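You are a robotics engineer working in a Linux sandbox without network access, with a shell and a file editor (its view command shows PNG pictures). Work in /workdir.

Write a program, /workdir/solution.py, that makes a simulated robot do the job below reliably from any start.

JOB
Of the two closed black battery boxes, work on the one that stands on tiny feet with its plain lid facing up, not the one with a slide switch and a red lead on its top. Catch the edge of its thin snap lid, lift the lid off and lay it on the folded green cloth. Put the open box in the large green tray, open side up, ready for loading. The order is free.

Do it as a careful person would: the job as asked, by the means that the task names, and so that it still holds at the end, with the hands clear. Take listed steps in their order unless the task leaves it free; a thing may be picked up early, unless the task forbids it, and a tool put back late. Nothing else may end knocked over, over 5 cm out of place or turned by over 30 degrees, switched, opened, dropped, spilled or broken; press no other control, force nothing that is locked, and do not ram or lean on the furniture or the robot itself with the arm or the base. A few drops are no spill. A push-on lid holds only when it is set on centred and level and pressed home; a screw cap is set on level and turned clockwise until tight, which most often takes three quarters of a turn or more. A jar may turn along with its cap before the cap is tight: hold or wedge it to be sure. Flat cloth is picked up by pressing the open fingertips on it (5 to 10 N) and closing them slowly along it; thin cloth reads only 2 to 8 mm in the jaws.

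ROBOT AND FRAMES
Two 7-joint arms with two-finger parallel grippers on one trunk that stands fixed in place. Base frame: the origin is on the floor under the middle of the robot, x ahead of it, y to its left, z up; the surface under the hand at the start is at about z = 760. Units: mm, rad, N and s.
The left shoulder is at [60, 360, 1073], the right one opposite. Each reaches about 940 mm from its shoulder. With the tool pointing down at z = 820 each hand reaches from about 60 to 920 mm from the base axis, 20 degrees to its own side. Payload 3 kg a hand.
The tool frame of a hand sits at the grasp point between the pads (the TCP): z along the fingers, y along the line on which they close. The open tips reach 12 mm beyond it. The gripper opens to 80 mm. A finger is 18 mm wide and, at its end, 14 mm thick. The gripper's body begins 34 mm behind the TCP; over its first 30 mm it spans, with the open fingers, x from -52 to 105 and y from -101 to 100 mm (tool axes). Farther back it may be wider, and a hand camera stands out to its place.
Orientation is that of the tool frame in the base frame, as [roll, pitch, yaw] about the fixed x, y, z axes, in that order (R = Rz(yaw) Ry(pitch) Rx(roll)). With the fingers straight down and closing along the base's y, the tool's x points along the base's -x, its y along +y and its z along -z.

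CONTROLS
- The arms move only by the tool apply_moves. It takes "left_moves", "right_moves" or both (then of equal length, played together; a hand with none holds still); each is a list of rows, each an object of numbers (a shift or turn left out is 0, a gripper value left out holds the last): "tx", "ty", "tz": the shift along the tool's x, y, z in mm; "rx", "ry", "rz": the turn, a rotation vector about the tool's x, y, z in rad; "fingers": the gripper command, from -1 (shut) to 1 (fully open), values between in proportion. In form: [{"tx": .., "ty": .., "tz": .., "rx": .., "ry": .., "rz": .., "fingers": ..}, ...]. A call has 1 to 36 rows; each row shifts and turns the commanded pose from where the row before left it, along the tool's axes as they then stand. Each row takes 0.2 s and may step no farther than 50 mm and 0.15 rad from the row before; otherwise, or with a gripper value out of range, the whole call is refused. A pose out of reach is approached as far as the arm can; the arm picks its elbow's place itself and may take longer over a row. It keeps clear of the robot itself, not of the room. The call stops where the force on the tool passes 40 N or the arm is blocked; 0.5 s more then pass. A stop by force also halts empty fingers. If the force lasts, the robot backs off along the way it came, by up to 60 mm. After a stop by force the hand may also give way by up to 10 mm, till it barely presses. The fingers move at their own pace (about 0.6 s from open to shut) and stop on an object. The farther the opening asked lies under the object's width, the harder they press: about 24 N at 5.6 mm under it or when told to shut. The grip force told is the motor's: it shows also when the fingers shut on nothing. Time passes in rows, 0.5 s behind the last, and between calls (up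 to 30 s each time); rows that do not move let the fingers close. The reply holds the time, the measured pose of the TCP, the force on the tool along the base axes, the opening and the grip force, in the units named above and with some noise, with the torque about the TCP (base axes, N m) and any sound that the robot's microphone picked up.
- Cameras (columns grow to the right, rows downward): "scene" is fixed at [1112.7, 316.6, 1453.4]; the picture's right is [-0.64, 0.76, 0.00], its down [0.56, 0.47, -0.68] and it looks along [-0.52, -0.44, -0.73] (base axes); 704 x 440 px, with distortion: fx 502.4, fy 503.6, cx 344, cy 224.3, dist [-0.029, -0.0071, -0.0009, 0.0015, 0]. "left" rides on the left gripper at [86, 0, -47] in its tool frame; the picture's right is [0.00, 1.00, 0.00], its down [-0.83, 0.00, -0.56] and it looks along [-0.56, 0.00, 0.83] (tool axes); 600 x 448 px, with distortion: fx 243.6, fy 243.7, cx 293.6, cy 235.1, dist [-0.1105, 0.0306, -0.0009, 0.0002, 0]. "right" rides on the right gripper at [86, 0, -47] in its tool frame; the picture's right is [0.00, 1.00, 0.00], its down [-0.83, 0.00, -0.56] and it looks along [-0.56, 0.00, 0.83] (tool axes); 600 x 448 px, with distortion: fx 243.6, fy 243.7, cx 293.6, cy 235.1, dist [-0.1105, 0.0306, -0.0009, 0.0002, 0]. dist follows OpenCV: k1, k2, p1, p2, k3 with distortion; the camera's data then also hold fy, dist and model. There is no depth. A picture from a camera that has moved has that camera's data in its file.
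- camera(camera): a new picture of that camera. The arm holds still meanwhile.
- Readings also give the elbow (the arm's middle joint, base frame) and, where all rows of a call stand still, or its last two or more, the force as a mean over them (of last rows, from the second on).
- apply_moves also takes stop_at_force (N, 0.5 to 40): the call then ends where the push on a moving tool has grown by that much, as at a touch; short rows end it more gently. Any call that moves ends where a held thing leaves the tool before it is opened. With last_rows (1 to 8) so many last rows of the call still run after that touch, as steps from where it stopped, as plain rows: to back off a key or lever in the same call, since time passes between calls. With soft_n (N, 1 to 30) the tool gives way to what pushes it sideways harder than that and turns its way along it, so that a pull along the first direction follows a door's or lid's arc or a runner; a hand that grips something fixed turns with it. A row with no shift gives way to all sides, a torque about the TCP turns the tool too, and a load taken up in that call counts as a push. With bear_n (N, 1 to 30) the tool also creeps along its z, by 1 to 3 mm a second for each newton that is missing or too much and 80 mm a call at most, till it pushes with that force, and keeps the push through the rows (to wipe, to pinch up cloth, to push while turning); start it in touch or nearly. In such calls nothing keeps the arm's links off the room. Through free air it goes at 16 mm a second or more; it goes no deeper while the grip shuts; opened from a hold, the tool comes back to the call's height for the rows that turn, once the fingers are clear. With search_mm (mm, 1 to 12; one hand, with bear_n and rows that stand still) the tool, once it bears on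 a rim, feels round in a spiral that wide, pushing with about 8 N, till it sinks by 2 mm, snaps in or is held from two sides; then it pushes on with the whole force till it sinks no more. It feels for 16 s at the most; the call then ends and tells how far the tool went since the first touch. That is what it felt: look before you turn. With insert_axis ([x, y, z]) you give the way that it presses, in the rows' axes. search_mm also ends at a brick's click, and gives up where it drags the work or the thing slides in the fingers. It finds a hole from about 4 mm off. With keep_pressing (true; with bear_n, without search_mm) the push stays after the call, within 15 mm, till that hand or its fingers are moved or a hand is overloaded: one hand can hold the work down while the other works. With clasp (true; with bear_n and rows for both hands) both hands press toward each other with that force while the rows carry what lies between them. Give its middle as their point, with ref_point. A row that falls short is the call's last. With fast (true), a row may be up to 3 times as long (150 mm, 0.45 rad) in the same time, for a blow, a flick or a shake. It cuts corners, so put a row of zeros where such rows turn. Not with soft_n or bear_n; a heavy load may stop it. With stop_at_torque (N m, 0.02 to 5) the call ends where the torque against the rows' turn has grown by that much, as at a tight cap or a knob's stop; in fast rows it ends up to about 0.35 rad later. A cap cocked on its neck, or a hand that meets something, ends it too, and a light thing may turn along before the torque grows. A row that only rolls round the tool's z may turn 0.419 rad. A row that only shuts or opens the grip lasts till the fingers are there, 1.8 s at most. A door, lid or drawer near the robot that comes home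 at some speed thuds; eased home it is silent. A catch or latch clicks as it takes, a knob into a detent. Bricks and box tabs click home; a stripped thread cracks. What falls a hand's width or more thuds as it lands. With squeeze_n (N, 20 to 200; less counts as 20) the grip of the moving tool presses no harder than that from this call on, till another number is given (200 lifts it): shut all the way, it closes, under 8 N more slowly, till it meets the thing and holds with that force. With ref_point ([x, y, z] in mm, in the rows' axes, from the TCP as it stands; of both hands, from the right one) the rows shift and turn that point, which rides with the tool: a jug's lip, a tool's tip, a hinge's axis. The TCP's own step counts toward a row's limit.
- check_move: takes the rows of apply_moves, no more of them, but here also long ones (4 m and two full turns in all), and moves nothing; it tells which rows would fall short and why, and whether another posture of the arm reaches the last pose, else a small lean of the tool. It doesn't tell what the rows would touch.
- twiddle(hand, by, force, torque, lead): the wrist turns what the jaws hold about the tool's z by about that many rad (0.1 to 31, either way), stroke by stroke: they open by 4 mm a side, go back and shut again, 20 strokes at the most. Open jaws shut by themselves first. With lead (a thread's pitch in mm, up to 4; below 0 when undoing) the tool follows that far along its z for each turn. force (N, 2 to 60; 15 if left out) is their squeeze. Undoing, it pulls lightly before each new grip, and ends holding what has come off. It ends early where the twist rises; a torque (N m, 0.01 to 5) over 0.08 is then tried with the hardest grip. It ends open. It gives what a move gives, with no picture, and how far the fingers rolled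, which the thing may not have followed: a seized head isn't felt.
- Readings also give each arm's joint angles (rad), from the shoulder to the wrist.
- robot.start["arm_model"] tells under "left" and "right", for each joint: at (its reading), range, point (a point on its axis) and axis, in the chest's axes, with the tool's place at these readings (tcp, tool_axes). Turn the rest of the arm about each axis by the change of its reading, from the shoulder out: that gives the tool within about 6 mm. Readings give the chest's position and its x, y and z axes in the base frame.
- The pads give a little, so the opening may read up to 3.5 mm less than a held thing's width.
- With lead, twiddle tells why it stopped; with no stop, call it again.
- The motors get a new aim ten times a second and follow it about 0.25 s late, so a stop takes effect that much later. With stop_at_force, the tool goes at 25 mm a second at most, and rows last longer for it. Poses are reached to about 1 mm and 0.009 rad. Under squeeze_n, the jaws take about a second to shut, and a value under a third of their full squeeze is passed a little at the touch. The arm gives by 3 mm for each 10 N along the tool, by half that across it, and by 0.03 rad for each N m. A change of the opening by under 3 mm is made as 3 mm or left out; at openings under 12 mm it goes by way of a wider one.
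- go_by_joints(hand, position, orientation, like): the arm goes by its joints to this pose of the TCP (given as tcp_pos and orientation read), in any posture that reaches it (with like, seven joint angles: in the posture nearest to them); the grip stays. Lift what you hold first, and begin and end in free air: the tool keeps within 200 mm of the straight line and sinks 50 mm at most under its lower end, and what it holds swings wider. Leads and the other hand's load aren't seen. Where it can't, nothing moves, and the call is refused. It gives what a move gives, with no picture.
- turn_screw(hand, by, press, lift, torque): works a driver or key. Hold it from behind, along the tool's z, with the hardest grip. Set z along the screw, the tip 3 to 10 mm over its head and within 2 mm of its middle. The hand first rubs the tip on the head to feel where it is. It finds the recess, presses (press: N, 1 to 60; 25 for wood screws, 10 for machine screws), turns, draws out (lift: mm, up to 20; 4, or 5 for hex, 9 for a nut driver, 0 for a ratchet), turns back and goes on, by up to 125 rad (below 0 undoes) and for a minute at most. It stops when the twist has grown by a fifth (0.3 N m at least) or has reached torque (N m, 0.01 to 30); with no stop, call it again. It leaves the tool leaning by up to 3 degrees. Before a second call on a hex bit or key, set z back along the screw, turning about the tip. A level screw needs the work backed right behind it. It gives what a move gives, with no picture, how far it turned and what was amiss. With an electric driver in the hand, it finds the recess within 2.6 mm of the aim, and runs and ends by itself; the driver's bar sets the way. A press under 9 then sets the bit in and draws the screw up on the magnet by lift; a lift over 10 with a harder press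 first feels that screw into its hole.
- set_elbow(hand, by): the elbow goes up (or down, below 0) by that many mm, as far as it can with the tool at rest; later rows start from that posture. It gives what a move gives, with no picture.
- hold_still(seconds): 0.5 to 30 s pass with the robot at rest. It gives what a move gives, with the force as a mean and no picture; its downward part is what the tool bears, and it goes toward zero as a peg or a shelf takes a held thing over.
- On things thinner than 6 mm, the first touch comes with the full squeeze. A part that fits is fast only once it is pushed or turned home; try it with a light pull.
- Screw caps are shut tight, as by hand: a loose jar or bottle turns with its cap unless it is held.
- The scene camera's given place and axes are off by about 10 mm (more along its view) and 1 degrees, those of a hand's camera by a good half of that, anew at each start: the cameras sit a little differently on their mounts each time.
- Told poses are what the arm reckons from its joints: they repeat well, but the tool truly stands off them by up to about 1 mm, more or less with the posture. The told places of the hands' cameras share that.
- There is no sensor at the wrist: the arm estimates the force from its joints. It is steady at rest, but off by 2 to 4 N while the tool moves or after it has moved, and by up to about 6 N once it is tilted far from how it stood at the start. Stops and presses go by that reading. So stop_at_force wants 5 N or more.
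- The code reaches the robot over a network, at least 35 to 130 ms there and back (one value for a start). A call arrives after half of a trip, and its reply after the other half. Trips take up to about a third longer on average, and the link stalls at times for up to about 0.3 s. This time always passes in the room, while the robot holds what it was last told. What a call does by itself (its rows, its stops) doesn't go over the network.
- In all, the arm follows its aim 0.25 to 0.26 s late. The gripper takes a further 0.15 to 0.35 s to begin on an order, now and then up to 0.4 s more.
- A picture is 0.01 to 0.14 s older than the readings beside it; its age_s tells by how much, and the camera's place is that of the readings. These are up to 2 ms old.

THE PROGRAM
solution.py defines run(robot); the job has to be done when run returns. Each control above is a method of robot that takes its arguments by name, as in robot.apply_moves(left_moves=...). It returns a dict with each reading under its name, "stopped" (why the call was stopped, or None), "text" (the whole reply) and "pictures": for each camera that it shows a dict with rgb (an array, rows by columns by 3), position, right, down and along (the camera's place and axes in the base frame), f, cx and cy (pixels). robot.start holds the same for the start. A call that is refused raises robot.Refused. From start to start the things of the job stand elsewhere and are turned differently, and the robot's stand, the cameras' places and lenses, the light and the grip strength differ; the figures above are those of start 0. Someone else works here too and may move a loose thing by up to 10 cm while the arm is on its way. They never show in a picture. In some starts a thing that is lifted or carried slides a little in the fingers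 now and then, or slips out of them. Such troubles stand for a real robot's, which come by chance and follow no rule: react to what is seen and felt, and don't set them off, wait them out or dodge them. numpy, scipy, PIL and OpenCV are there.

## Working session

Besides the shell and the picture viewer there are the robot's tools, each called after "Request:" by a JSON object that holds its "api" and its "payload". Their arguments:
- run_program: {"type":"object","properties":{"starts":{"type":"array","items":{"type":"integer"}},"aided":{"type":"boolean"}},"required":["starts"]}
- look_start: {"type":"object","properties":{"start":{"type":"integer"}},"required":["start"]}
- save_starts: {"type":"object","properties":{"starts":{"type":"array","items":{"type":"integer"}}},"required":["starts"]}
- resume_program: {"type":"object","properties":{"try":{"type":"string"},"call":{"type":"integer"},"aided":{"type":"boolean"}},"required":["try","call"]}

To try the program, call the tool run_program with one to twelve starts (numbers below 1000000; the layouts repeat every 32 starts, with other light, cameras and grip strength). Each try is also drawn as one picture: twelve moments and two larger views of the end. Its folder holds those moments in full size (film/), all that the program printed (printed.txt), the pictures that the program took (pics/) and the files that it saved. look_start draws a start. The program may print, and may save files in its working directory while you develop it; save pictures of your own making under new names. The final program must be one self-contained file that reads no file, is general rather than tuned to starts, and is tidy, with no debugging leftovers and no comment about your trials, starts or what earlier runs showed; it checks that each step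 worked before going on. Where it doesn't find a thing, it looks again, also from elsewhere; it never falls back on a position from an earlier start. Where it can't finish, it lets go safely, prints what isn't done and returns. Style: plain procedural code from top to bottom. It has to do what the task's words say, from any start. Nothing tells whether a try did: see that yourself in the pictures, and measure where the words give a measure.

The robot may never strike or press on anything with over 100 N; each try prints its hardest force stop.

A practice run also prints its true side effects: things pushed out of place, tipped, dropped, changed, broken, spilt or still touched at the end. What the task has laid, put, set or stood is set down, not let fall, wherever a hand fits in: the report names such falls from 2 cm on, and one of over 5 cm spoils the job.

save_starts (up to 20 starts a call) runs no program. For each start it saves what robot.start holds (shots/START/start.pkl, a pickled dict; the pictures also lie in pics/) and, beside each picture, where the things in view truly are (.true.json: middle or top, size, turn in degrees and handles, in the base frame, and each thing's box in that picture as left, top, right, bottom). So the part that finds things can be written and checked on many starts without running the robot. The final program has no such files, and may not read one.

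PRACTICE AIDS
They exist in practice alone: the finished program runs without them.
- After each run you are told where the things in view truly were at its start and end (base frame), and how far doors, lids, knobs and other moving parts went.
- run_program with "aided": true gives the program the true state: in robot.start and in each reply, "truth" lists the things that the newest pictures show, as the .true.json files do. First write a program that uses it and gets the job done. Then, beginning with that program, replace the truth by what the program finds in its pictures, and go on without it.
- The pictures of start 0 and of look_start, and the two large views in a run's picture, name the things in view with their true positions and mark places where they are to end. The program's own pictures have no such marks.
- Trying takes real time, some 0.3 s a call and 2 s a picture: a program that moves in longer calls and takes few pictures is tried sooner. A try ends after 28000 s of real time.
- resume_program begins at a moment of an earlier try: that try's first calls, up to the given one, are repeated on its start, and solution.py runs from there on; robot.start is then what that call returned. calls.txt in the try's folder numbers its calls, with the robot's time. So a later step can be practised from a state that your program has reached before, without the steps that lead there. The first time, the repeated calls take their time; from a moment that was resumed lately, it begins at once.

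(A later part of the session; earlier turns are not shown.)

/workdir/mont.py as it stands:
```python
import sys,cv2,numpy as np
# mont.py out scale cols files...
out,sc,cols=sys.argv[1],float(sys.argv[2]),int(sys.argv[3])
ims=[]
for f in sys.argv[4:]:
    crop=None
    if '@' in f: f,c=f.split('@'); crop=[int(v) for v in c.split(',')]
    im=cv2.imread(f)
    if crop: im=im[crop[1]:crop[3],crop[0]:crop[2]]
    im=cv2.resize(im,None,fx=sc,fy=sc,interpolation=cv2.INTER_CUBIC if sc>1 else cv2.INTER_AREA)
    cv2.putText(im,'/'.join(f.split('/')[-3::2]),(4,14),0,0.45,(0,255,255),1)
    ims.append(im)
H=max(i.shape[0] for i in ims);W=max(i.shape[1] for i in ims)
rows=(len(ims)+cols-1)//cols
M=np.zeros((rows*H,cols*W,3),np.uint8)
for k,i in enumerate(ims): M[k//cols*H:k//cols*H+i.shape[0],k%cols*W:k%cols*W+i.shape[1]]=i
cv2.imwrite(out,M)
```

```bash
cd /workdir; sed -n 1,520p solution.py
```

```text
"""Stands the footed battery box in the green tray, lifts its snap lid off and lays the lid on the green cloth.

The hand cameras are calibrated on the table top first. From then on the robot looks at how the box and the lid
lie, does the one step that this calls for, and looks again. Units are mm, rad and N, in the base frame.
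A pose is (x, y, z, yaw, pitch, roll, width) of the upper face of the box or the lid.
"""
import cv2
import numpy as np
from scipy.optimize import least_squares
from scipy.spatial.transform import Rotation

# The table and the things on it.
TABLE_Z = 760.5
RIM_Z = TABLE_Z + 28
BOX = np.array([68.0, 32.0, 19.0])
CORNERS = [[-1, -1], [-1, 1], [1, 1], [1, -1]]
GREEN_SIZE = {"tray": (216, 136, TABLE_Z + 26), "cloth": (140, 140, TABLE_Z + 18)}
WOOD_TINT = np.array([0.45, 0.0, -0.28])

# The robot. FINGER_SHAPE is a finger's outline as (outward, upward) from its tip.
SHOULDER = {"left": np.array([60.0, 360.0, 1073.0]), "right": np.array([60.0, -360.0, 1073.0])}
OTHER = {"left": "right", "right": "left"}
YAW_MIDDLE = {"left": np.radians(-67), "right": np.radians(67)}
TOOL_DOWN = np.diag([-1.0, 1.0, -1.0])
TIP = 12.0
FINGER_SHAPE = ((1, 0), (7, 0), (14, 0), (21, 0), (28, 15), (35, 27))
FINGER_ROW = 310
CAMERA = np.array([86.0, 0.0, -47.0])
CAMERA_TILT = np.radians(34)

# How far the fits may stray from their first guess.
MOUNT_SPREAD = np.array([4, 4, 8, 0.01, 0.01, 0.01])
FREE_FIT = np.array([10, 10, 10, 0.2, 0.2, 0.2])
LEVEL_FIT = np.array([10, 10, 0.3, 0.2, 0.005, 0.005])

# Heights of the TCP: over all things, with the box just off the table, with the lid off, with the lead hanging free.
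CLEAR_Z = TABLE_Z + 75
LOW_Z = TABLE_Z + 61
LID_Z = TABLE_Z + 70
HOP_Z = TABLE_Z + 170

# Grips. The depths are those under the lid's top at which the fingertips try to catch its edge.
LEAN = np.radians(-25)
PITCHES = (LEAN, np.radians(8))
BOX_GRIP = {"left": (10.0, LEAN), "right": (20.0, 0.0)}
EDGE_GRIPS = [[[s, -1], [s, 1]] for s in np.linspace(-0.7, 0.7, 11)] + [[[-1, s], [1, s]] for s in (-0.5, 0, 0.5)]
SEAM_DEPTHS = (2.1, 1.9, 2.3, 1.6, 2.7, 3.1, 1.2, 2.0, 3.4, 0.8, 2.5, 2.9, 3.8)
LOOSE_DEPTHS = (1.3, 0.8)

# Where the hands wait, meet and look from. A survey view is (x, y, height, yaw, pitch), the angles in degrees.
REST = {"left": [540.0, 330.0, 1000.0], "right": [500.0, -500.0, 1000.0]}
MEETING = np.array([600.0, 0.0, 980.0])
VIEW_TURN = {"left": (np.radians(-184), LEAN), "right": (0.0, np.radians(-10))}
SURVEY = {"right": [(600, -160, 255, -40, -10), (580, -200, 280, 30, -30),
                    (630, -220, 265, 110, -15), (560, -380, 285, 0, -15)],
          "left": [(680, 170, 240, 0, -22), (720, 210, 250, -90, -20),
                   (840, 170, 205, -180, -25), (790, 100, 240, -180, -28)]}
LOOKOUTS = [(780, 130), (650, -50), (620, -330), (620, 280), (800, -150), (450, 0), (850, 330), (700, -520)]
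SEARCH = np.array([(0, 0), (130, 0), (60, -150), (60, 150), (-100, 0)])
ROUNDS = 24

# What is known: the newest readings, each camera's mount error and colour cast, where things are, what is done.
now = {}
mount = {}
cast = {"left": 0.0, "right": 0.0}
places = {}
done = {}


# Moving the hands

def wrap(angle, period=2 * np.pi):
    return (angle + period / 2) % period - period / 2


def heading(yaw):
    return np.array([np.cos(yaw), np.sin(yaw), 0.0])


def axes(yaw, pitch=0.0, roll=0.0):
    """Tool axes. The camera looks toward yaw; a negative pitch raises it over the fingers."""
    lean = Rotation.from_euler("YX", [-pitch, roll]).as_matrix()
    return Rotation.from_euler("z", yaw).as_matrix() @ TOOL_DOWN @ lean


def bearing(hand, point):
    return np.arctan2(point[1] - SHOULDER[hand][1], point[0] - SHOULDER[hand][0])


def wrist_yaw(hand, point, yaw):
    """The same yaw, counted inside the range that the wrist can roll through."""
    middle = bearing(hand, point) + YAW_MIDDLE[hand]
    return middle + wrap(yaw - middle)


def tool(hand):
    """Measured place and (yaw, pitch, roll) of a hand."""
    place = np.array(now[hand + "_tcp_pos"], float)
    roll, pitch, yaw = now[hand + "_orientation"]
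    return place, np.array([wrist_yaw(hand, place, yaw + np.pi), pitch, wrap(roll + np.pi)])


def note(reply):
    """Keeps the newest readings, and listens for the lid's catch."""
    now.update(reply)
    heard = "".join(line for line in reply["text"].splitlines() if line.startswith("heard"))
    if "pop" in heard or "snap" in heard:
        now["unsnapped"] = heard.rfind("pop") > heard.rfind("snap")


def play(robot, hand, rows, **options):
    """Plays rows on one hand and tells whether they ran to their end."""
    for first in range(0, len(rows), 36):
        note(robot.apply_moves(**{hand + "_moves": rows[first:first + 36]}, **options))
        if now["stopped"]:
            return False
    return True


def move(robot, hand, place, turn=None, gap=None, step=40.0, **options):
    """Goes in a straight line to a place and a turn (yaw, pitch, roll)."""
    start, start_turn = tool(hand)
    place = np.asarray(place, float)
    turn = start_turn if turn is None else np.array([wrist_yaw(hand, place, turn[0]), *turn[1:], 0.0][:3])
    count = int(max(np.linalg.norm(place - start) / step, np.abs(turn - start_turn).sum() / 0.14)) + 1
    rows, before = [], axes(*start_turn)
    for i in range(1, count + 1):
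        after = axes(*(start_turn + (turn - start_turn) * i / count))
        values = [*(before.T @ (place - start) / count), *Rotation.from_matrix(before.T @ after).as_rotvec()]
        rows.append(dict(zip(("tx", "ty", "tz", "rx", "ry", "rz"), map(float, values))))
        before = after
    if gap is not None:
        rows[0]["fingers"] = gap / 40.0 - 1.0
    return play(robot, hand, rows + [{}, {}], **options)


def fingers(robot, hand, gap, **options):
    play(robot, hand, [{"fingers": gap / 40.0 - 1.0}], **options)


# Camera geometry

def camera_pose(pic, fix=None):
    """Place and axes of the camera that took pic, with its mount's error taken out."""
    fix = mount.get(pic["hand"], np.zeros(6)) if fix is None else fix
    frame = np.column_stack([pic["right"], pic["down"], pic["along"]])
    return pic["position"] + frame @ fix[:3], frame @ Rotation.from_rotvec(fix[3:6]).as_matrix()


def project(pic, points):
    """Pixels (column, row) of points in the base frame."""
    place, frame = camera_pose(pic)
    local = (np.asarray(points, float) - place) @ frame
    depth = np.maximum(local[..., 2], 1.0)
    x, y = local[..., 0] / depth, local[..., 1] / depth
    k1, k2, p1, p2, k3 = pic["dist"]
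    r2 = np.minimum(x * x + y * y, 4.0)
    gain = 1 + r2 * (k1 + r2 * (k2 + r2 * k3))
    column = (x * gain + 2 * p1 * x * y + p2 * (r2 + 2 * x * x)) * pic["f"] + pic["cx"]
    row = (y * gain + 2 * p2 * x * y + p1 * (r2 + 2 * y * y)) * pic["fy"] + pic["cy"]
    return np.stack([column, row], -1)


def on_plane(pic, points, z, fix=None):
    """Where the rays that were aimed at points meet the level z, given the mount's error fix."""
    place, frame = camera_pose(pic)
    true_place, true_frame = camera_pose(pic, fix)
    rays = (points - place) @ frame @ true_frame.T
    return true_place + rays * ((z - true_place[2]) / rays[..., 2:])


def grid(centre, z, half, pitch):
    """Points of a level square about centre: rows run along x, columns along y."""
    ticks = np.arange(-half, half + pitch / 2, pitch)
    x, y = np.meshgrid(centre[0] + ticks, centre[1] + ticks, indexing="ij")
    return np.dstack([x, y, np.full_like(x, z)])


def sample(pic, image, points):
    """Values of image at points, and which of them are in sight."""
    pixels = project(pic, points).astype(np.float32)
    column, row = pixels[..., 0], pixels[..., 1]
    seen = (column > 1) & (column < image.shape[1] - 2) & (row > 1) & (row < FINGER_ROW)
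    return cv2.remap(image, column, row, cv2.INTER_LINEAR), seen


def table_matches(first, second, centre, reach):
    """Pairs of points at which two pictures show the same patch of the table top."""
    points, size = grid(centre, TABLE_Z, 260, 1.0), 14
    a, seen_a = sample(first, np.log(first["rgb"].mean(2, dtype=np.float32) + 8), points)
    b, seen_b = sample(second, np.log(second["rgb"].mean(2, dtype=np.float32) + 8), points)
    a, b = (cv2.GaussianBlur(v, (0, 0), 0.8) - cv2.GaussianBlur(v, (0, 0), 5) for v in (a, b))
    wide, pairs = size + reach, []
    for i in range(wide, len(points) - wide, 16):
        for j in range(wide, len(points) - wide, 16):
            patch, area = (np.s_[i - half:i + half + 1, j - half:j + half + 1] for half in (size, wide))
            if not (seen_a[patch].all() and seen_b[area].all()):
                continue
            fit = cv2.matchTemplate(b[area], a[patch], cv2.TM_CCOEFF_NORMED)
            u, v = np.unravel_index(fit.argmax(), fit.shape)
            if fit[u, v] < 0.65 or min(u, v) == 0 or max(u, v) == 2 * reach:
                continue
            peak = fit[u - 1:u + 2, v - 1:v + 2]
            slope = np.array([peak[2, 1] - peak[0, 1], peak[1, 2] - peak[1, 0]]) / 2
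            twist = (peak[0, 0] + peak[2, 2] - peak[0, 2] - peak[2, 0]) / 4
            bend = -np.array([[peak[:, 1] @ [1, -2, 1], twist], [twist, peak[1] @ [1, -2, 1]]])
            if np.linalg.eigvalsh(bend)[0] > 0.03:
                shift = np.array([u, v]) - reach + np.linalg.solve(bend, slope)
                pairs.append([points[i, j], points[i, j] + [*shift, 0]])
    return np.array(pairs).reshape(-1, 2, 3)


def calibrate(pics, centre):
    """Finds the mount error that makes several views of the table agree; gives the count of agreeing patches."""
    hand = pics[0]["hand"]
    mount[hand] = np.zeros(6)
    for reach in (22, 6):
        sets = [(a, b, table_matches(a, b, centre, reach)) for i, a in enumerate(pics) for b in pics[:i]]

        def gaps(fix):
            return np.concatenate([on_plane(a, pairs[:, 0], TABLE_Z, fix) - on_plane(b, pairs[:, 1], TABLE_Z, fix)
                                   for a, b, pairs in sets])[:, :2]

        fix = mount[hand]
        for scale in (12.0, 6.0, 3.0, 1.5, 0.7, 0.5, 0.5):
            weight = 1 / (1 + (gaps(fix) ** 2).sum(1, keepdims=True) / scale ** 2)
            fix = least_squares(lambda f: np.append(gaps(f) * weight, f / MOUNT_SPREAD), fix, x_scale=MOUNT_SPREAD).x
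        mount[hand] = fix
    return int((np.hypot(*gaps(fix).T) < 1.0).sum())


# Finding things in pictures

def ramp(value, low, high):
    return np.clip((value - low) / (high - low), 0, 1)


def channels(pic):
    """Logarithms of red, green and blue, with the camera's colour cast taken out."""
    return cv2.split(np.log(cv2.GaussianBlur(pic["rgb"].astype(np.float32), (0, 0), 0.7) + 4) - cast[pic["hand"]])


def colour_cast(pics):
    """How far the reddest fifth of the pictures, the table's wood, is off its usual colour."""
    pixels = np.log(np.float32([pic["rgb"][:FINGER_ROW] for pic in pics]) + 4).reshape(-1, 3)
    tints = pixels - pixels[:, 1:2]
    return np.float32(np.clip(np.median(tints[tints[:, 0] > np.percentile(tints[:, 0], 80)], 0) - WOOD_TINT, -0.2, 0.2))


def paleness(pic):
    """Low on black plastic, high on all that is lighter or more coloured."""
    red, green, blue = channels(pic)
    return 2 * np.maximum(red, green) - blue


def greenness(pic, kind):
    """+1 where the picture has the green of the tray or the cloth, -1 where it has not, 0 on black."""
    red, green, blue = channels(pic)
    over_red, over_blue = green - red, green - blue
    pure = ramp(over_red - 0.7 * over_blue, 0.0, 0.06) * ramp(over_red, 0.25, 0.33)
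    match = ramp(over_red, -0.03, 0.04) * ramp(over_red + over_blue, 0.2, 0.3) * (pure if kind == "cloth" else 1 - pure)
    black = ramp(over_red, -0.28, -0.2) * ramp(over_red + over_blue, 0.3, 0.2) * ramp(green, 4.3, 4.0)
    return (2 * match - 1) * (1 - black)


def turned(top, yaw):
    """A square top view, turned so that its rows run along yaw."""
    middle = (len(top) - 1) / 2
    return cv2.warpAffine(top, cv2.getRotationMatrix2D((middle, middle), -np.degrees(yaw), 1), top.shape)


def turned_place(centre, yaw, cell, count, pitch):
    along, across = (np.array(cell) - (count - 1) / 2) * pitch
    return (along * heading(yaw) + across * heading(yaw + np.pi / 2))[:2] + centre[:2]


def window(top, length, width, pitch):
    size = (2 * round(width / pitch / 2) + 1, 2 * round(length / pitch / 2) + 1)
    return cv2.blur(top, size, borderType=cv2.BORDER_CONSTANT)


def find_green(pics, kind, near, half=330.0):
    """Best place for the tray or the cloth: middle, yaw and the share of its top that shows its green."""
    (length, width, z), pitch = GREEN_SIZE[kind], 3.0
    views = [sample(pic, greenness(pic, kind), grid(near, z, half, pitch)) for pic in pics]
    top = np.float32(sum(v * seen for v, seen in views) / np.maximum(sum(seen for _, seen in views), 1))
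    best = {"share": -1.0}
    for yaw in np.radians(np.arange(0, 180, 2)):
        score = window(turned(top, yaw), length, width, pitch)
        if score.max() > best["share"]:
            cell = np.unravel_index(score.argmax(), score.shape)
            best = {"share": float(score.max()), "yaw": yaw, "at": turned_place(near, yaw, cell, len(top), pitch)}
    return best


def dark_rectangles(pic, near, z, half):
    """Poses of level, evenly dark rectangles of the box's size, the clearest first."""
    (length, width), pitch = BOX[:2], 1.5
    top, seen = sample(pic, paleness(pic), grid(near, z, half, pitch))
    found = []
    for yaw in np.radians(np.arange(0, 180, 5)):
        view, whole = turned(top, yaw), window(turned(np.float32(seen), yaw), length + 6, width + 6, pitch) > 0.99
        inside = window(view, length - 8, width - 8, pitch)
        spread = np.sqrt(np.maximum(window(view * view, length - 8, width - 8, pitch) - inside ** 2, 0))
        flank, end = window(view, length - 8, 4, pitch), window(view, 4, width - 8, pitch)
        sides = [np.roll(strip, round(way * (reach / 2 + 4) / pitch), axis) - inside
                 for strip, reach, axis in ((flank, width, 1), (end, length, 0)) for way in (-1, 1)]
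        score = (0.5 * np.min(sides, 0) + 0.5 * np.mean(sides, 0) - spread) * whole
        for cell in np.argwhere((score > 0.15) & (score == cv2.dilate(score, np.ones((15, 15))))):
            x, y = turned_place(near, yaw, cell, len(top), pitch)
            found.append((score[tuple(cell)], np.array([x, y, z, yaw, 0, 0, width])))
    poses = []
    for _, pose in sorted(found, key=lambda item: -item[0]):
        if all(np.hypot(*(pose - other)[:2]) > 22 for other in poses):
            poses.append(pose)
    return poses[:6]


def face_axes(pose):
    return Rotation.from_euler("ZYX", pose[3:6]).as_matrix()


def face_points(pose, shares):
    """Points of a box's top face, given as shares (-1 to 1) of its half length and half width."""
    return pose[:3] + (np.asarray(shares) * [BOX[0], pose[6]] / 2) @ face_axes(pose)[:, :2].T


def face_edges(pic, pose, reach, even):
    """Points on the face's border, the outward directions there, and the edges that the picture has along them."""
    flanks, ends = np.linspace(-0.85, 0.85, 22), np.linspace(-0.75, 0.75, 10)
    shares = np.array([[s, way] for way in (-1, 1) for s in flanks] + [[way, s] for way in (-1, 1) for s in ends])
    pixels = project(pic, face_points(pose, shares))
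    along = project(pic, face_points(pose, shares + 0.05 * (np.abs(shares) < 1))) - pixels
    out = along[:, ::-1] * [1, -1] / np.linalg.norm(along, axis=1, keepdims=True)
    out *= np.sign((out * (pixels - pixels.mean(0))).sum(1, keepdims=True))
    steps = np.arange(-reach - 1, reach + 1.1, 0.5)
    rays = np.float32(pixels[:, None] + steps[:, None] * out[:, None])
    profile = cv2.remap(pic["pale"], rays[..., 0], rays[..., 1], cv2.INTER_LINEAR, borderMode=cv2.BORDER_REPLICATE)
    profile -= np.percentile(profile[:, 0], 50 if even else 70)
    profile = np.minimum(np.abs(profile) if even else profile, 0.75)
    rise = profile[:, 4:] - profile[:, :-4]
    pick = (rise * (1 - 0.3 * np.abs(steps[2:-2]) / reach)).argmax(1)
    seen = (pixels > 3).all(1) & (pixels < [pic["pale"].shape[1] - 3, FINGER_ROW]).all(1)
    clear = rise[np.arange(len(pick)), pick] > 0.2
    return shares[seen], out[seen], (pixels + steps[2:-2][pick, None] * out)[seen], clear[seen]


def fit_face(pics, guess, spread, even=False):
    """Fits the top face of the box or the lid to the pictures. Gives its pose and the share of its border seen.

    The border is where it gets paler; on a face taken to be of even tone, also where it gets darker.
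    """
    start, spread = np.append(guess, 0.5), np.append(spread, [0.1, 0.3])
    pose = start
    for reach in (12, 10, 8, 6, 4, 4):
        found = [face_edges(pic, pose, reach, even) for pic in pics]
        clear = np.concatenate([edges[3] for edges in found])
        if clear.sum() < 15:
            return guess, 0.0

        def offsets(p):
            return np.concatenate([((project(pic, face_points(p, shares)) - edge) * out).sum(1) - p[7]
                                   for pic, (shares, out, edge, _) in zip(pics, found)])

        for scale in (reach / 2, reach / 4):
            weight = clear / (1 + (offsets(pose) / scale) ** 2)
            pose = least_squares(lambda p: np.append(offsets(p) * weight, 2 * (p - start) / spread),
                                 pose, x_scale=spread).x
    return pose[:7], float(np.mean(clear & (np.abs(offsets(pose)) < 1.5)))


def face_marks(pic, pose):
    """How much the face shows of red, of any pattern, of a pale switch at one end and of the tray's tint."""
    points = face_points(pose, np.dstack(np.meshgrid(np.linspace(-0.85, 0.85, 84), np.linspace(-0.75, 0.75, 35))))
    red, green, blue = (sample(pic, channel, points)[0] for channel in channels(pic))
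    smooth = cv2.GaussianBlur(green, (0, 0), 1.2)
    switch = max(np.percentile(end[5:-5], 92) - np.median(end) for end in (smooth[:, :16], smooth[:, -16:]))
    pattern = (smooth - cv2.GaussianBlur(green, (0, 0), 7)).std()
    return np.percentile(red - green, 98) - np.median(red - green), pattern, switch, np.median(green - blue)


# Looking around

def apart(a, b):
    return np.hypot(a[0] - b[0], a[1] - b[1])


def overreach(hand, place, turn):
    """How far beyond the arm's length the wrist would have to go."""
    along, out = axes(*turn)[:, 2], heading(bearing(hand, place))
    out = out - (out @ along) * along
    return np.linalg.norm(place - 207 * along - 88 * out / np.linalg.norm(out) - SHOULDER[hand]) - 712


def reachable(hand, place, turn):
    """That place, or the nearest one toward the shoulder at which the arm is not fully stretched."""
    place = np.array(place, float)
    while overreach(hand, place, turn) > -3:
        place -= 3 * heading(bearing(hand, place))
    return place


def rise(robot, hand):
    here = tool(hand)[0]
    if here[2] < CLEAR_Z - 3:
        move(robot, hand, [*here[:2], CLEAR_Z], step=15)


def travel(robot, hand, place, turn, gap=None):
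    """Takes an empty hand over the top of everything to a place, with the other hand out of its way."""
    other = OTHER[hand]
    if apart(tool(other)[0], place) < 330 and apart(tool(other)[0], REST[other]) > 20:
        rest(robot, other)
    rise(robot, hand)
    if not move(robot, hand, place, turn, gap):
        rise(robot, hand)
        move(robot, hand, place, turn, gap)


def rest(robot, hand):
    rise(robot, hand)
    move(robot, hand, REST[hand], VIEW_TURN[hand])


def look(robot, hand):
    note(robot.camera(camera=hand))
    pic = dict(now["pictures"][hand], hand=hand)
    pic["pale"] = paleness(pic)
    return pic


def view(robot, hand, target, height, turn=None, aside=0.0):
    """Takes a picture of target from that height over the table, or from as near as the arm gets."""
    turn = VIEW_TURN[hand] if turn is None else turn
    back = height * np.tan(CAMERA_TILT + turn[1] - np.radians(10))
    eye = [*target[:2], TABLE_Z + height] - back * heading(turn[0]) + aside * heading(turn[0] + np.pi / 2)
    travel(robot, hand, reachable(hand, eye - axes(*turn) @ CAMERA, turn), turn)
    return look(robot, hand)


def hand_for(point):
    left, right = (apart(point, SHOULDER[hand]) for hand in ("left", "right"))
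    return "right" if right < max(left, min(770, left + 150)) else "left"


def survey(robot, hand):
    """Looks over the table from several sides and calibrates the place and the colours of the hand's camera."""
    pics = []
    for shift in (0, 60):
        for x, y, height, *turn in SURVEY[hand]:
            pics.append(view(robot, hand, (x + shift, y + shift), height, np.radians(turn)))
        if calibrate(pics, np.mean(SURVEY[hand], 0)[:2] + [40, 40]) > 100:
            cast[hand] = colour_cast(pics)
            return pics
    raise RuntimeError(f"the {hand} camera could not be calibrated")


def locate_green(robot, kind, pics, near):
    """Finds the tray or the cloth in pics, or else by looking from other places."""
    for spot in [near, *LOOKOUTS, None]:
        found = find_green(pics, kind, near)
        if 0.1 < found["share"] < 0.6:
            found = find_green([view(robot, hand_for(found["at"]), found["at"], 290)], kind, found["at"])
        if found["share"] > 0.45:
            places[kind] = found
            return
        if spot is not None:
            pics, near = [view(robot, hand_for(spot), spot, 290)], spot
    raise RuntimeError(f"the green {kind} was not found")


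def follow_green(pic, kind):
    """Brings the place of the tray or the cloth up to date; tells whether it is still where it was."""
    old, found = places[kind], find_green([pic], kind, places[kind]["at"], 260)
    if found["share"] > 0.05:
        places[kind] = found
    return found["share"] > 0.1 and apart(found["at"], old["at"]) < 15


def inside(points, at, yaw, size, margin):
    """Which of the points lie within a rectangle that is grown by margin."""
    local = (np.asarray(points)[..., :2] - at[:2]) @ Rotation.from_euler("z", yaw).as_matrix()[:2, :2]
    return (np.abs(local) < np.array(size[:2]) / 2 + margin).all(-1)


def within(kind, points, margin):
    return inside(points, places[kind]["at"], places[kind]["yaw"], GREEN_SIZE[kind], margin)


def lies_on(kind, pose):
    """Whether the box or the lid lies level and wholly in the tray or on the cloth."""
    level = np.hypot(*pose[4:6]) < np.radians(10)
    return level and pose[2] < RIM_Z and within(kind, face_points(pose, CORNERS), -2).all()


def ground(points, box=None):
    """How high the table, the tray, the cloth and the box stand at points."""
    z = np.where(within("tray", points, -7), TABLE_Z + 2, np.where(within("tray", points, 3), RIM_Z, TABLE_Z))
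    z = np.maximum(z, within("cloth", points, 10) * (TABLE_Z + 20))
    return z if box is None else np.maximum(z, inside(points, box, box[3], BOX, 1.5) * box[2])


def corner_heights(pose):
    """How high the corners of a face stand over the table, or over the cloth if it is there."""
    return face_points(pose, CORNERS)[:, 2] - TABLE_Z - 18 * within("cloth", pose, 0)


def clutter(pose, shift, box=None):
    """The mean height of what would surround the box or the lid after that shift. A thing in the tray is walled in."""
    around = face_points(pose, np.dstack(np.meshgrid(np.linspace(-1.5, 1.5, 25), np.linspace(-2.6, 2.6, 21)))) + shift
    return np.where(within("tray", pose, 0) & ~within("tray", around, 0), RIM_Z, ground(around, box)).mean()


def narrow(pose):
    """Whether that face is a flank of the box."""
    return pose[6] < BOX[1] - 7


def foreign(point):
    """Whether one of the other black things stood there at the start."""
```

```bash
cd /workdir; sed -n 520,1048p solution.py
```

```text
    """Whether one of the other black things stood there at the start."""
    return any(apart(point, other) < 30 for other in places["others"])


def inspect(robot, near, radius=50, least=0.6):
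    """Looks at a place from two sides. Lists what may be the box or its lid as (upper face, pose), nearest first."""
    pics = [view(robot, hand_for(near), near, 175, aside=aside) for aside in (-55, 55)]
    guesses = [guess for pic in pics for z in (20, 3) for guess in dark_rectangles(pic, near, TABLE_Z + z, 180)]
    guesses = [guess for guess in guesses if apart(guess, near) < radius + 20]
    guesses += [guess + [0, 0, 14, 0, 0, 0, -14] for guess in guesses if guess[2] > TABLE_Z + 10]
    fits, things = [fit_face(pics, guess, FREE_FIT, even) for guess in guesses for even in (False, True)], []
    for pose, share in sorted(fits, key=lambda fit: 0.3 * abs(fit[0][5]) * (not narrow(fit[0])) - fit[1]):
        in_tray = within("tray", pose, 0)
        clear = share > least + 0.15 * (narrow(pose) and not in_tray)
        placed = apart(pose, near) < radius and (24 if narrow(pose) else -4) < pose[2] - TABLE_Z < 45
        if clear and placed and not foreign(pose) and all(apart(pose, other) > 15 for _, other in things):
            reds, patterns, switches, tints = np.transpose([face_marks(pic, pose) for pic in pics])
            face = "underside" if min(patterns) > 0.05 and np.mean(switches) > 0.22 else "plain"
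            face = "side" if narrow(pose) else "hollow" if min(patterns) > 0.13 else face
            if min(tints) < 0.18 and (in_tray or min(reds) < 0.22):
                things.append((face, pose))
    return sorted(things, key=lambda thing: apart(thing[1], near))


def sightings(robot, near):
    """Yields what is seen at near, then wherever something black shows around it, then any vaguer outline by near."""
    yield inspect(robot, near)
    visited = []
    for shift in SEARCH:
        centre = near[:2] + shift
        for spot in dark_rectangles(view(robot, hand_for(centre), centre, 260), centre, TABLE_Z + 12, 240)[:4]:
            if apart(spot, near) < 300 and not foreign(spot) and all(apart(spot, other) > 15 for other in visited):
                visited.append(spot)
                yield inspect(robot, spot)
    for least in (0.6, 0.45):
        yield inspect(robot, near, 100, least)


def seek_box(robot):
    """Finds the box, also under its leaning lid. Gives the face that it turns up, and the pose of that face."""
    for things in sightings(robot, places["box"]):
        for face, pose in sorted(things, key=lambda thing: thing[0] == "plain"):
            if corner_heights(pose).min() > 8:
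                places["box"] = pose
                places["lead"] += wrap(pose[3] - places["lead"], np.pi)
                return face, pose
        leaning = [pose for _, pose in things if apart(pose, places["box"]) < 60 and corner_heights(pose).max() > 10]
        if leaning and "lid" in places:
            return "hollow", places["box"]
    raise RuntimeError("the battery box was not found")


def seek_lid(robot, box):
    """Finds the lid once it is off the box. Gives the pose of its top, or None."""
    for things in sightings(robot, places.setdefault("lid", box)):
        for face, pose in things:
            if apart(pose, box) > 15 and face != "side" and (face == "plain" or apart(pose, places["lid"]) < 100):
                places["lid"] = pose
                return pose
    return None


def pick_out_box(robot, pics, near):
    """Tells the box with the plain lid from the other black things, and keeps the places of them all."""
    plain, dark = [], []
    for spot in [*LOOKOUTS, None]:
        for pic in pics:
            for guess in dark_rectangles(pic, near, TABLE_Z + 20, 280):
                pose, share = fit_face([pic], guess, LEVEL_FIT)
                red, pattern = face_marks(pic, pose)[:2]
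                dark.append(pose)
                if share > 0.6 and red < 0.15 and pattern < 0.1:
                    plain.append((red + pattern - share / 10, pose))
        if plain:
            places["box"] = min(plain, key=lambda item: item[0])[1]
            places["others"] = [pose for pose in dark if apart(pose, places["box"]) > 50]
            return
        if spot is not None:
            pics, near = [view(robot, hand_for(spot), spot, 220)], spot
    raise RuntimeError("the battery box with the plain lid was not found")


# Gripping, carrying and setting down

def grip_yaw(hand, point, yaw):
    """That yaw or its opposite: the left camera goes on the far side of the fingers, the right one on the near side."""
    middle = bearing(hand, point) + np.radians(-147 if hand == "left" else -10)
    return middle + wrap(yaw - middle, np.pi)


def finger_room(pose, ends, box=None):
    """How far below a face the fingertips can get when they close on these two points of its border."""
    first, second = face_points(pose, ends)
    way = np.arctan2(*(second - first)[1::-1])
    finger = np.array([[*(edge + sign * out * heading(way) + side * heading(way + np.pi / 2))[:2], up]
                       for edge, sign in ((first, -1), (second, 1))
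                       for out, up in FINGER_SHAPE for side in (-10, 0, 10)])
    return min(first[2], second[2]) - (ground(finger, box) - finger[:, 2]).max()


def best_grip(pose, box):
    """The pair of points on the lid's border that the fingers can best get down to, and a score for it."""
    found = []
    for ends in EDGE_GRIPS:
        first, second = face_points(pose, ends)
        flaws = abs(second[2] - first[2]) / 3 + np.abs(np.sum(ends, 0)).sum() + apart(first, second) / 70
        found.append((first, second, min(finger_room(pose, ends, box), 5) - flaws))
    return max(found, key=lambda grip: grip[2])


def hover(robot, hand, pose, offset, turn, gap):
    """Brings the open hand over the box and looks again. Gives its pose, or None if it seems to have been moved."""
    travel(robot, hand, pose[:3] + offset, turn, gap)
    pic = look(robot, hand)
    fresh, share = max((fit_face([pic], pose, LEVEL_FIT, even) for even in (False, True)), key=lambda fit: fit[1])
    if share > 0.55 and apart(fresh, pose) < 6:
        return fresh
    confirmed = "doubted" in places and apart(pose, places["doubted"]) < 4
    places["doubted"] = pose
    return pose if confirmed else None


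def holding(hand):
    """Whether the jaws are pressed onto something."""
    return now[hand + "_finger_gap"] > 0.6 and now[hand + "_gripper_force"] > 5


def dark_reach(pic):
    """How many pixels the held thing covers in front of the fingers, lengthwise and across, thin leads left out."""
    smooth, middle = cv2.medianBlur(np.uint8(np.clip(35 * pic["pale"], 0, 255)), 15) / 35, round(pic["cx"])
    across = np.median(smooth[285:300], 0)
    strips = (np.median(smooth[285:140:-1, middle - 25:middle + 26], 1),
              across[middle:middle + 120], across[middle:middle - 120:-1])
    ahead, right, left = (np.argmax(s > (s[:15].mean() + np.percentile(s, 85)) / 2 + 0.1) for s in strips)
    return ahead, right + left


def face_width(pic, pose):
    """How many pixels wide the face should be just in front of the fingers."""
    flanks = project(pic, face_points(pose, np.dstack(np.meshgrid(np.linspace(-1, 1, 200), [-1, 1]))))
    return np.ptp([flank[np.abs(flank[:, 1] - 292).argmin(), 0] for flank in flanks])


def lower(robot, hand, z):
    """Lowers the hand gently until it touches, which is expected with the TCP at z. Gives the height reached."""
    (x, y, _), turn = tool(hand)
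    move(robot, hand, [x, y, z + 10], turn, step=5, stop_at_force=8)
    for _ in range(2):
        if tool(hand)[0][2] > z + 3:
            move(robot, hand, [x, y, z - 6], turn, step=1.5, stop_at_force=5)
    return tool(hand)[0][2]


def let_go(robot, hand):
    """Opens the jaws a little, since even shut ones may hold the thin lead, and takes the hand up."""
    fingers(robot, hand, min(now[hand + "_finger_gap"] + 10, 80))
    rise(robot, hand)


def set_down(robot, hand, below=20.0):
    """Sets down the held thing, which reaches that far below the TCP, and lets go. Tells whether it was still held."""
    if holding(hand):
        lower(robot, hand, TABLE_Z + below + 20 * within("cloth", tool(hand)[0], 0))
    held = holding(hand)
    let_go(robot, hand)
    return held


def carry(robot, hand, kind, offset, turn):
    """Carries the held thing over the tray or the cloth, following it if it was moved. Tells whether it arrived."""
    first = places[kind]["at"]
    for _ in range(3):
        wanted = [*places[kind]["at"], 0] + offset
        goal = reachable(hand, wanted, turn)
        if apart(goal, wanted) > 30 or apart(places[kind]["at"], first) > 140:
            return False
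        if not (move(robot, hand, goal, turn, step=25) and holding(hand)):
            return False
        if follow_green(look(robot, hand), kind):
            return True
    return False


def bring_aside(robot, hand):
    """Takes the held thing to the table beside the tray, where both hands reach."""
    rise(robot, hand)
    spot = [*places["tray"]["at"], tool(hand)[0][2]] - 185 * heading(bearing("left", places["tray"]["at"]) - 0.4)
    return move(robot, hand, spot, step=20)


def come_down_on(robot, hand, spot, yaw, gap, roll=0.0):
    """Lowers the fingertips onto a spot, or as far as they get. Gives the hand's turn and the TCP's height."""
    turn = (grip_yaw(hand, spot, yaw), 0, roll)
    if overreach(hand, spot + [0, 0, TIP], turn) > 0:
        turn = (turn[0], LEAN if hand == "left" else -LEAN / 2, roll)
    travel(robot, hand, [*spot[:2], CLEAR_Z], turn, gap)
    return turn, lower(robot, hand, spot[2] + TIP)


def plan_draw(pose, quarter, box):
    """Plans a draw along one of the tray's sides. Gives its cost, direction, first spot, opening and length."""
    tray = places["tray"]
    way = tray["yaw"] + quarter * np.pi / 2
    frame = np.array([heading(way), heading(way + np.pi / 2)])
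    spot, opening, advance = pose[:3] - 8 * frame[0], 0, 35
    if within("tray", pose, 0):
        room = np.roll(GREEN_SIZE["tray"][:2], quarter) / 2 - [28, 18]
        local = frame[:, :2] @ (spot[:2] - tray["at"])
        spot += (np.clip(local, -room, room) - local) @ frame
        slack = max(local[0] + room[0], 0)
        opening = min(slack + advance, 75)
        advance = max(opening - slack, 0)
    cost = clutter(pose, advance * frame[0], box) + 10 * (advance < 10)
    if box is not None and box[2] > spot[2] + 5:
        swept = spot + np.linspace(advance - opening - 7, advance + 7, 20)[:, None] * frame[0]
        cost += 30 * np.mean([inside(swept, box, box[3], BOX, margin) for margin in (-4, 2, 8)])
    return cost, way, spot, opening, advance


def draw_clear(robot, hand, pose, box=None):
    """Draws the box or the lid under one fingertip to where it has more room; the other one props the tray's wall."""
    plans = [plan_draw(pose, quarter, box) for quarter in range(4)]
    _, way, spot, opening, advance = min(plans, key=lambda plan: plan[0])
    sign = np.sin(way - grip_yaw(hand, spot, way + np.pi / 2))
    _, z = come_down_on(robot, hand, spot, way + np.pi / 2, 3, 0.1 * sign)
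    if z < spot[2] + TIP + 9:
        step = sign * (advance - opening / 2) / 12
        rows = [{"ty": step, "fingers": (3 + opening * i / 12) / 40 - 1} for i in range(1, 13)]
        play(robot, hand, rows + [{}, {}], bear_n=4)
    if holding(hand):
        fingers(robot, hand, max(now[hand + "_finger_gap"] - 6, 0))
    rise(robot, hand)
    return pose + [*(advance * heading(way)), 0, 0, 0, 0]


# The box

def stand_in_tray(robot, hand, pitch):
    """Lays the plug of the box's hanging lead in one end of the tray and draws the box to the other."""
    flipped = np.cos(tool(hand)[1][0] - places["lead"]) < 0
    toward = np.radians(25) - np.pi * flipped
    if hand == "left":
        toward = bearing(hand, places["tray"]["at"]) + np.radians(10)
    along = toward + wrap(places["tray"]["yaw"] - toward, np.pi)
    lead = along - np.radians(15)
    if hand == "left":
        lead = np.clip(lead, toward - np.radians(60), toward + np.radians(30))
    turn = (lead + np.pi * (flipped or hand == "left"), pitch)
    shift = BOX_GRIP[hand][0] * heading(turn[0])
    start = 70 * heading(along) + 15 * heading(along + np.pi / 2) - 36 * heading(lead) + shift
    places["lead"] = lead
    if not carry(robot, hand, "tray", start + [0, 0, HOP_Z], turn):
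        return False
    along += wrap(places["tray"]["yaw"] - along, np.pi)
    goal = places["tray"]["at"] + (shift - 40 * heading(along) - 8 * heading(lead))[:2]
    for spot in np.linspace(tool(hand)[0][:2], goal, 10):
        if tool(hand)[0][2] > CLEAR_Z + 3 and not move(robot, hand, [*spot, CLEAR_Z], turn, step=15):
            return False
    return move(robot, hand, [*goal, TABLE_Z + 42], turn, step=15) and within("tray", tool(hand)[0], -30)


def turn_over(robot, giver, pitch):
    """Passes the box between the hands, held face to face, so that it ends upturned. Gives its new hand and pitch."""
    taker, facing = OTHER[giver], {"left": np.pi, "right": 0.0}
    pitches = {giver: pitch, taker: BOX_GRIP[taker][1]}
    level = {hand: (facing[hand] - pitches[hand], 0.0, -np.pi / 2) for hand in facing}
    away = {hand: heading(facing[hand] - np.pi / 2) for hand in facing}
    grip = {hand: MEETING + BOX_GRIP[hand][0] * heading(facing[hand]) + (BOX[2] / 2 + 1) * away[hand]
            for hand in facing}
    places["lead"] = facing[giver] + np.pi * (np.cos(tool(giver)[1][0] - places["lead"]) < 0)
    rest(robot, taker)
    route = [(giver, 0, (facing[giver], 0), None), (giver, 0, level[giver], None), (taker, 200, (facing[taker], 0), 54),
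             (taker, 200, level[taker], 54), (taker, 35, level[taker], 54)]
    if all(move(robot, hand, grip[hand] + far * away[hand], turn, gap, 25) and holding(giver)
           for hand, far, turn, gap in route):
        if move(robot, taker, grip[taker], level[taker], step=5, stop_at_force=10):
            fingers(robot, taker, 0, squeeze_n=200)
    passed = holding(taker) and abs(now[taker + "_finger_gap"] - BOX[1]) < 4
    keeper, free = (taker, giver) if passed else (giver, taker)
    fingers(robot, free, 54)
    move(robot, free, tool(free)[0] + 200 * away[free], step=20)
    move(robot, free, tool(free)[0], (facing[free], 0))
    rest(robot, free)
    for lean in (0, pitches[keeper]):
        move(robot, keeper, grip[keeper], (facing[keeper], lean))
    return keeper, pitches[keeper]


def grip_box(robot, hand, pose):
    """Grips the box by its long sides. Gives the pitch at which the hand holds it level, or None."""
    yaw, (shift, lean) = grip_yaw(hand, pose, pose[3]), BOX_GRIP[hand]
    share = shift * np.cos(yaw - pose[3]) / (BOX[0] / 2)
    if finger_room(pose, [[share, -1], [share, 1]]) < 4:
        places["box"] = draw_clear(robot, hand, pose)
        return None
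    slope, gap = np.arcsin(face_axes(pose)[:, 2] @ heading(yaw)), pose[6] + 10 + 20 * abs(pose[5])
    pitch = np.clip(np.clip(lean + slope, *PITCHES) - slope, *PITCHES)
    pitch = pitch if overreach(hand, pose[:3], (yaw, pitch)) < 0 else lean
    offset = shift * heading(yaw) - BOX[2] / 2 * face_axes(pose)[:, 2] + [0, 0, BOX[2] / 2 + 1]
    pose = hover(robot, hand, pose, offset + [0, 0, 40 if hand == "left" else 65], (yaw, pitch), gap)
    if pose is None:
        return None
    turn, grip = (grip_yaw(hand, pose, pose[3]), pitch), pose[:3] + offset
    for wider in (0, 16):
        move(robot, hand, grip + [0, 0, 30], turn, step=15)
        if wider:
            fingers(robot, hand, gap + wider)
        if move(robot, hand, grip, turn, step=6, stop_at_force=8) or tool(hand)[0][2] < grip[2] + 6:
            fingers(robot, hand, 0, squeeze_n=200)
            if holding(hand) and now[hand + "_finger_gap"] > pose[6] - 6:
                return np.clip(pitch + slope, *PITCHES)
            fingers(robot, hand, gap + wider)
            break
    rise(robot, hand)
    return None


def hoist(robot, hand, pose, pitch):
    """Takes the gripped box away from its neighbours and up till its lead hangs free. Ends early if it slides."""
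    (x, y, z), (yaw, _, _) = tool(hand)
    above, side = np.array([x, y, max(LOW_Z, z + 35)]), heading(yaw + np.pi / 2)
    side *= np.sign(side[:2] @ (places["tray"]["at"] - above[:2]))
    stops = [above + far * side for far in (110, 80, 50) if apart(above, places["tray"]["at"]) > 200]
    stops = [above, *[stop for stop in stops if not within("tray", stop, 50)][:1]]
    width = face_width(look(robot, hand), np.append(pose[:6], min(pose[6], now[hand + "_finger_gap"] + 0.5)))
    for stop, step in zip([*stops, [*stops[-1][:2], HOP_Z]], (10, 20, 25)):
        if not (move(robot, hand, stop, (yaw, pitch), step=step) and holding(hand)):
            return False
        slid = dark_reach(look(robot, hand))[1] < 0.93 * width
        if slid and now["regrips"] < 3:
            now["regrips"] += 1
            return False
    return True


def move_box(robot, face, pose):
    """Stands the box in the tray, underside down. Tells whether it was held till it stood there."""
    hand, arrived = hand_for(pose), False
    pitch = grip_box(robot, hand, pose)
    if pitch is None:
        return False
    if hoist(robot, hand, pose, pitch):
        if face == "underside":
            hand, pitch = turn_over(robot, hand, pitch)
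        arrived = holding(hand) and stand_in_tray(robot, hand, pitch)
        if holding(hand) and not arrived:
            bring_aside(robot, hand)
    places["box"] = np.array([*tool(hand)[0][:2], TABLE_Z + BOX[2], tool(hand)[1][0], 0, 0, BOX[1]])
    return set_down(robot, hand, 34 if face == "side" else 20) and arrived


def underside_way(robot, pose):
    """Looks at both flanks of the box that lies on its side. Gives the way that the one with the switch faces."""
    yaw, unlike = grip_yaw("right", pose, pose[3]), {}
    for way in (-1, 1):
        pic = view(robot, "right", pose, 170, (yaw, VIEW_TURN["right"][1]), 110 * way)
        middle = pose[:3] + way * pose[6] / 2 * heading(yaw + np.pi / 2) - [0, 0, 12]
        marks = face_marks(pic, np.array([*middle, yaw, 0, np.pi / 2, BOX[1] - 3]))
        unlike[way] = np.abs(np.log(np.maximum(marks[1:3], 0.01) / [0.08, 0.3])).sum()
    return yaw + min(unlike, key=unlike.get) * np.pi / 2


def tip_over(robot, pose):
    """Takes the box that lies on its side by its ends, and tilts it past its balance toward its underside."""
    hand, way = "right", underside_way(robot, pose)
    yaw = grip_yaw(hand, pose, way)
    first, last = np.radians(-8 + np.array([23, -23]) * np.cos(yaw - way))
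    grip = pose[:3] - 7 * axes(yaw, first)[:, 2]
    edge = pose[:3] + pose[6] / 2 * heading(way) - [0, 0, BOX[1]]
    tilted = edge - 20 * heading(way) + axes(yaw, last) @ axes(yaw, first).T @ (grip - edge)
    travel(robot, hand, grip + [0, 0, 40], (yaw, first), 80)
    if move(robot, hand, grip, (yaw, first), step=5, stop_at_force=6):
        fingers(robot, hand, 0, squeeze_n=20)
        if holding(hand) and move(robot, hand, grip + [0, 0, 10], (yaw, first), step=5):
            move(robot, hand, tilted + [0, 0, 10], (yaw, last), step=4)
            move(robot, hand, tilted + [0, 0, 1], (yaw, last), step=2, stop_at_force=5)
    let_go(robot, hand)


# The lid

def settle(robot, hand, place, turn):
    """Brings the TCP's height to within about a tenth of a millimetre."""
    move(robot, hand, place, turn, step=3)
    for _ in range(10):
        here, lean = tool(hand)
        if abs(here[2] - place[2]) < 0.11:
            return
        move(robot, hand, here + 0.7 * (place - here), lean + 0.5 * wrap(np.array([*turn, 0]) - lean))


def feel_top(robot, hand, pose, turn):
    """Touches the lid's top with the fingertips close together. Gives the TCP's height, or None if that is amiss."""
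    x, y, top = pose[:3]
    move(robot, hand, [x, y, top + TIP + 9], turn, gap=15, step=15)
    for _ in range(2):
        if tool(hand)[0][2] > top + TIP + 3:
            move(robot, hand, [x, y, top + TIP - 6], turn, step=0.6, stop_at_force=5)
    if not now["stopped"] or abs(tool(hand)[0][2] - TIP - top) > 5:
        return None
    for push in (4,) if now["unsnapped"] else (12, 4):
        play(robot, hand, [{}] * 8, bear_n=push)
    return tool(hand)[0][2]


def lift_lid(robot, pose):
    """Catches the lid's edges at the seam with the fingertips and lifts it off. Tells whether the hand has it."""
    hand = "right"
    pose = hover(robot, hand, pose, [0, 0, 68], (grip_yaw(hand, pose, pose[3]), 0), 42)
    if pose is None:
        return False
    turn, (x, y) = (grip_yaw(hand, pose, pose[3]), 0), pose[:2]
    touch = feel_top(robot, hand, pose, turn)
    if touch is None:
        rise(robot, hand)
        return False
    move(robot, hand, [x, y, touch + 6], turn)
    seam, loose = list(SEAM_DEPTHS), list(LOOSE_DEPTHS)
    while seam and (loose or not now["unsnapped"]):
        depth = (loose if now["unsnapped"] else seam).pop(0)
        fingers(robot, hand, 42)
        settle(robot, hand, np.array([x, y, touch - depth]), turn)
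        fingers(robot, hand, 0, squeeze_n=200)
        if now["right_finger_gap"] < BOX[1] - 4:
            break
        if now["unsnapped"] or not seam:
            before = dark_reach(look(robot, hand))[0]
            move(robot, hand, [x, y, touch - depth + 4], turn, step=0.5)
            if not (move(robot, hand, [x, y, LID_Z], turn, step=4) and holding(hand)):
                break
            change = dark_reach(look(robot, hand))[0] - before
            if abs(change) > 12:
                return True
            if not move(robot, hand, [x, y, touch - depth + 0.5], turn, step=2, stop_at_force=8):
                break
    let_go(robot, hand)
    return False


def pick_lid(robot, hand, pose, box):
    """Takes up the loose lid by two edges where the fingers have room. Tells whether the hand has it."""
    first, second, score = best_grip(pose, box)
    middle, yaw = (first + second) / 2, np.arctan2(*(second - first)[1::-1]) + np.pi / 2
    if score > -4:
        turn, z = come_down_on(robot, hand, middle, yaw, min(apart(first, second) + 10, 80))
    if score <= -4 or z > middle[2] + TIP + 2:
        places["lid"] = draw_clear(robot, hand, pose, box)
        return False
    if now["stopped"] and z > TABLE_Z + TIP + 10 and apart(middle, box) < 60:
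        settle(robot, hand, np.array([*middle[:2], z + 0.6]), turn[:2])
    fingers(robot, hand, 0, squeeze_n=20)
    lowest = min(face_points(pose, CORNERS)[:, 2].min(), z - TIP)
    if holding(hand):
        move(robot, hand, [*middle[:2], z + RIM_Z + 14 - lowest], turn, step=5)
    if not holding(hand):
        let_go(robot, hand)
    return holding(hand)


def lay_lid(robot, hand):
    """Lays the held lid in the middle of the cloth; the left hand lays it where the right one can take it."""
    (_, _, z), turn = tool(hand)
    arrived = False
    for _ in range(2):
        if holding(hand) and not arrived:
            on_edge = now[hand + "_finger_gap"] < 10
            height = np.array([0, 0, max(z, RIM_Z + TIP + 14) + 35 * on_edge])
            if height[2] > tool(hand)[0][2] + 3:
                move(robot, hand, [*tool(hand)[0][:2], height[2]], turn, step=10)
            arrived = carry(robot, hand, "cloth", height, turn) if hand == "right" else bring_aside(robot, hand)
    places["lid"] = tool(hand)[0]
    set_down(robot, hand, TIP)


# The job

def prepare(robot):
    """Calibrates both hand cameras and finds the tray, the cloth and the box."""
    pics = survey(robot, "right")
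    locate_green(robot, "tray", pics, (620, -150))
    locate_green(robot, "cloth", pics, (620, -330))
    rest(robot, "right")
    pick_out_box(robot, survey(robot, "left"), LOOKOUTS[0])
    places["lead"] = 0.0


def work(robot):
    """Looks at how things stand and does the next step, until the box is open in the tray and the lid on the cloth."""
    stood, misses = False, 0
    for _ in range(ROUNDS):
        done["the open box stands in the tray"] = False
        face, box = seek_box(robot)
        if apart(box, places["tray"]["at"]) < 200:
            locate_green(robot, "tray", [view(robot, "right", places["tray"]["at"], 260)], places["tray"]["at"])
        lid = seek_lid(robot, box) if face == "hollow" or apart(places.get("lid", box), box) > 150 else None
        if lid is not None:
            face = "underside" if face == "plain" else face
            locate_green(robot, "cloth", [view(robot, "right", places["cloth"]["at"], 260)], places["cloth"]["at"])
            done["the lid lies on the cloth"] = lies_on("cloth", lid)
        done["the open box stands in the tray"] = face == "hollow" and stood and lies_on("tray", box)
        roomy = stood and within("tray", face_points(box, np.multiply(CORNERS, [0.5, 76 / box[6]])), -3).all()
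        if lid is not None and not lies_on("cloth", lid):
            if pick_lid(robot, hand_for(lid), lid, box):
                lay_lid(robot, hand_for(lid))
        elif done["the open box stands in the tray"]:
            return
        elif face == "side" and roomy and within("tray", face_points(box, np.multiply(CORNERS, [1, 4.6])), -5).all():
            tip_over(robot, box)
        elif face != "plain" or not (roomy and lies_on("tray", box)) or misses == 3:
            stood, misses = move_box(robot, face, box), 0
        elif lift_lid(robot, box):
            lay_lid(robot, "right")
        else:
            misses += 1


def run(robot):
    now.update(robot.start, unsnapped=False, regrips=0)
    done.update({"the lid lies on the cloth": False, "the open box stands in the tray": False})
    try:
        prepare(robot)
        work(robot)
    except (RuntimeError, robot.Refused) as trouble:
        print("Stopped:", trouble)
    for hand in ("left", "right"):
        set_down(robot, hand)
        rest(robot, hand)
    for goal, reached in done.items():
        print("Done:" if reached else "NOT done:", goal)
```

```bash
cd /workdir; R=runs/071_start146/pics; python3 mont.py m146.png 0.6 4 $R/026_left.png $R/029_left.png $R/034_left.png $R/040_left.png $R/042_left.png $R/045_left.png $R/050_left.png $R/052_left.png $R/054_left.png $R/057_left.png $R/059_left.png $R/071_right.png
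python3 mont.py mend.png 0.7 4 $(for s in 137 138 139 140 141 142 143 144 145 146 147 148; do ls runs/071_start$s/pics/*_right.png | tail -6 | head -1; done)
```

```text
(no output)
```

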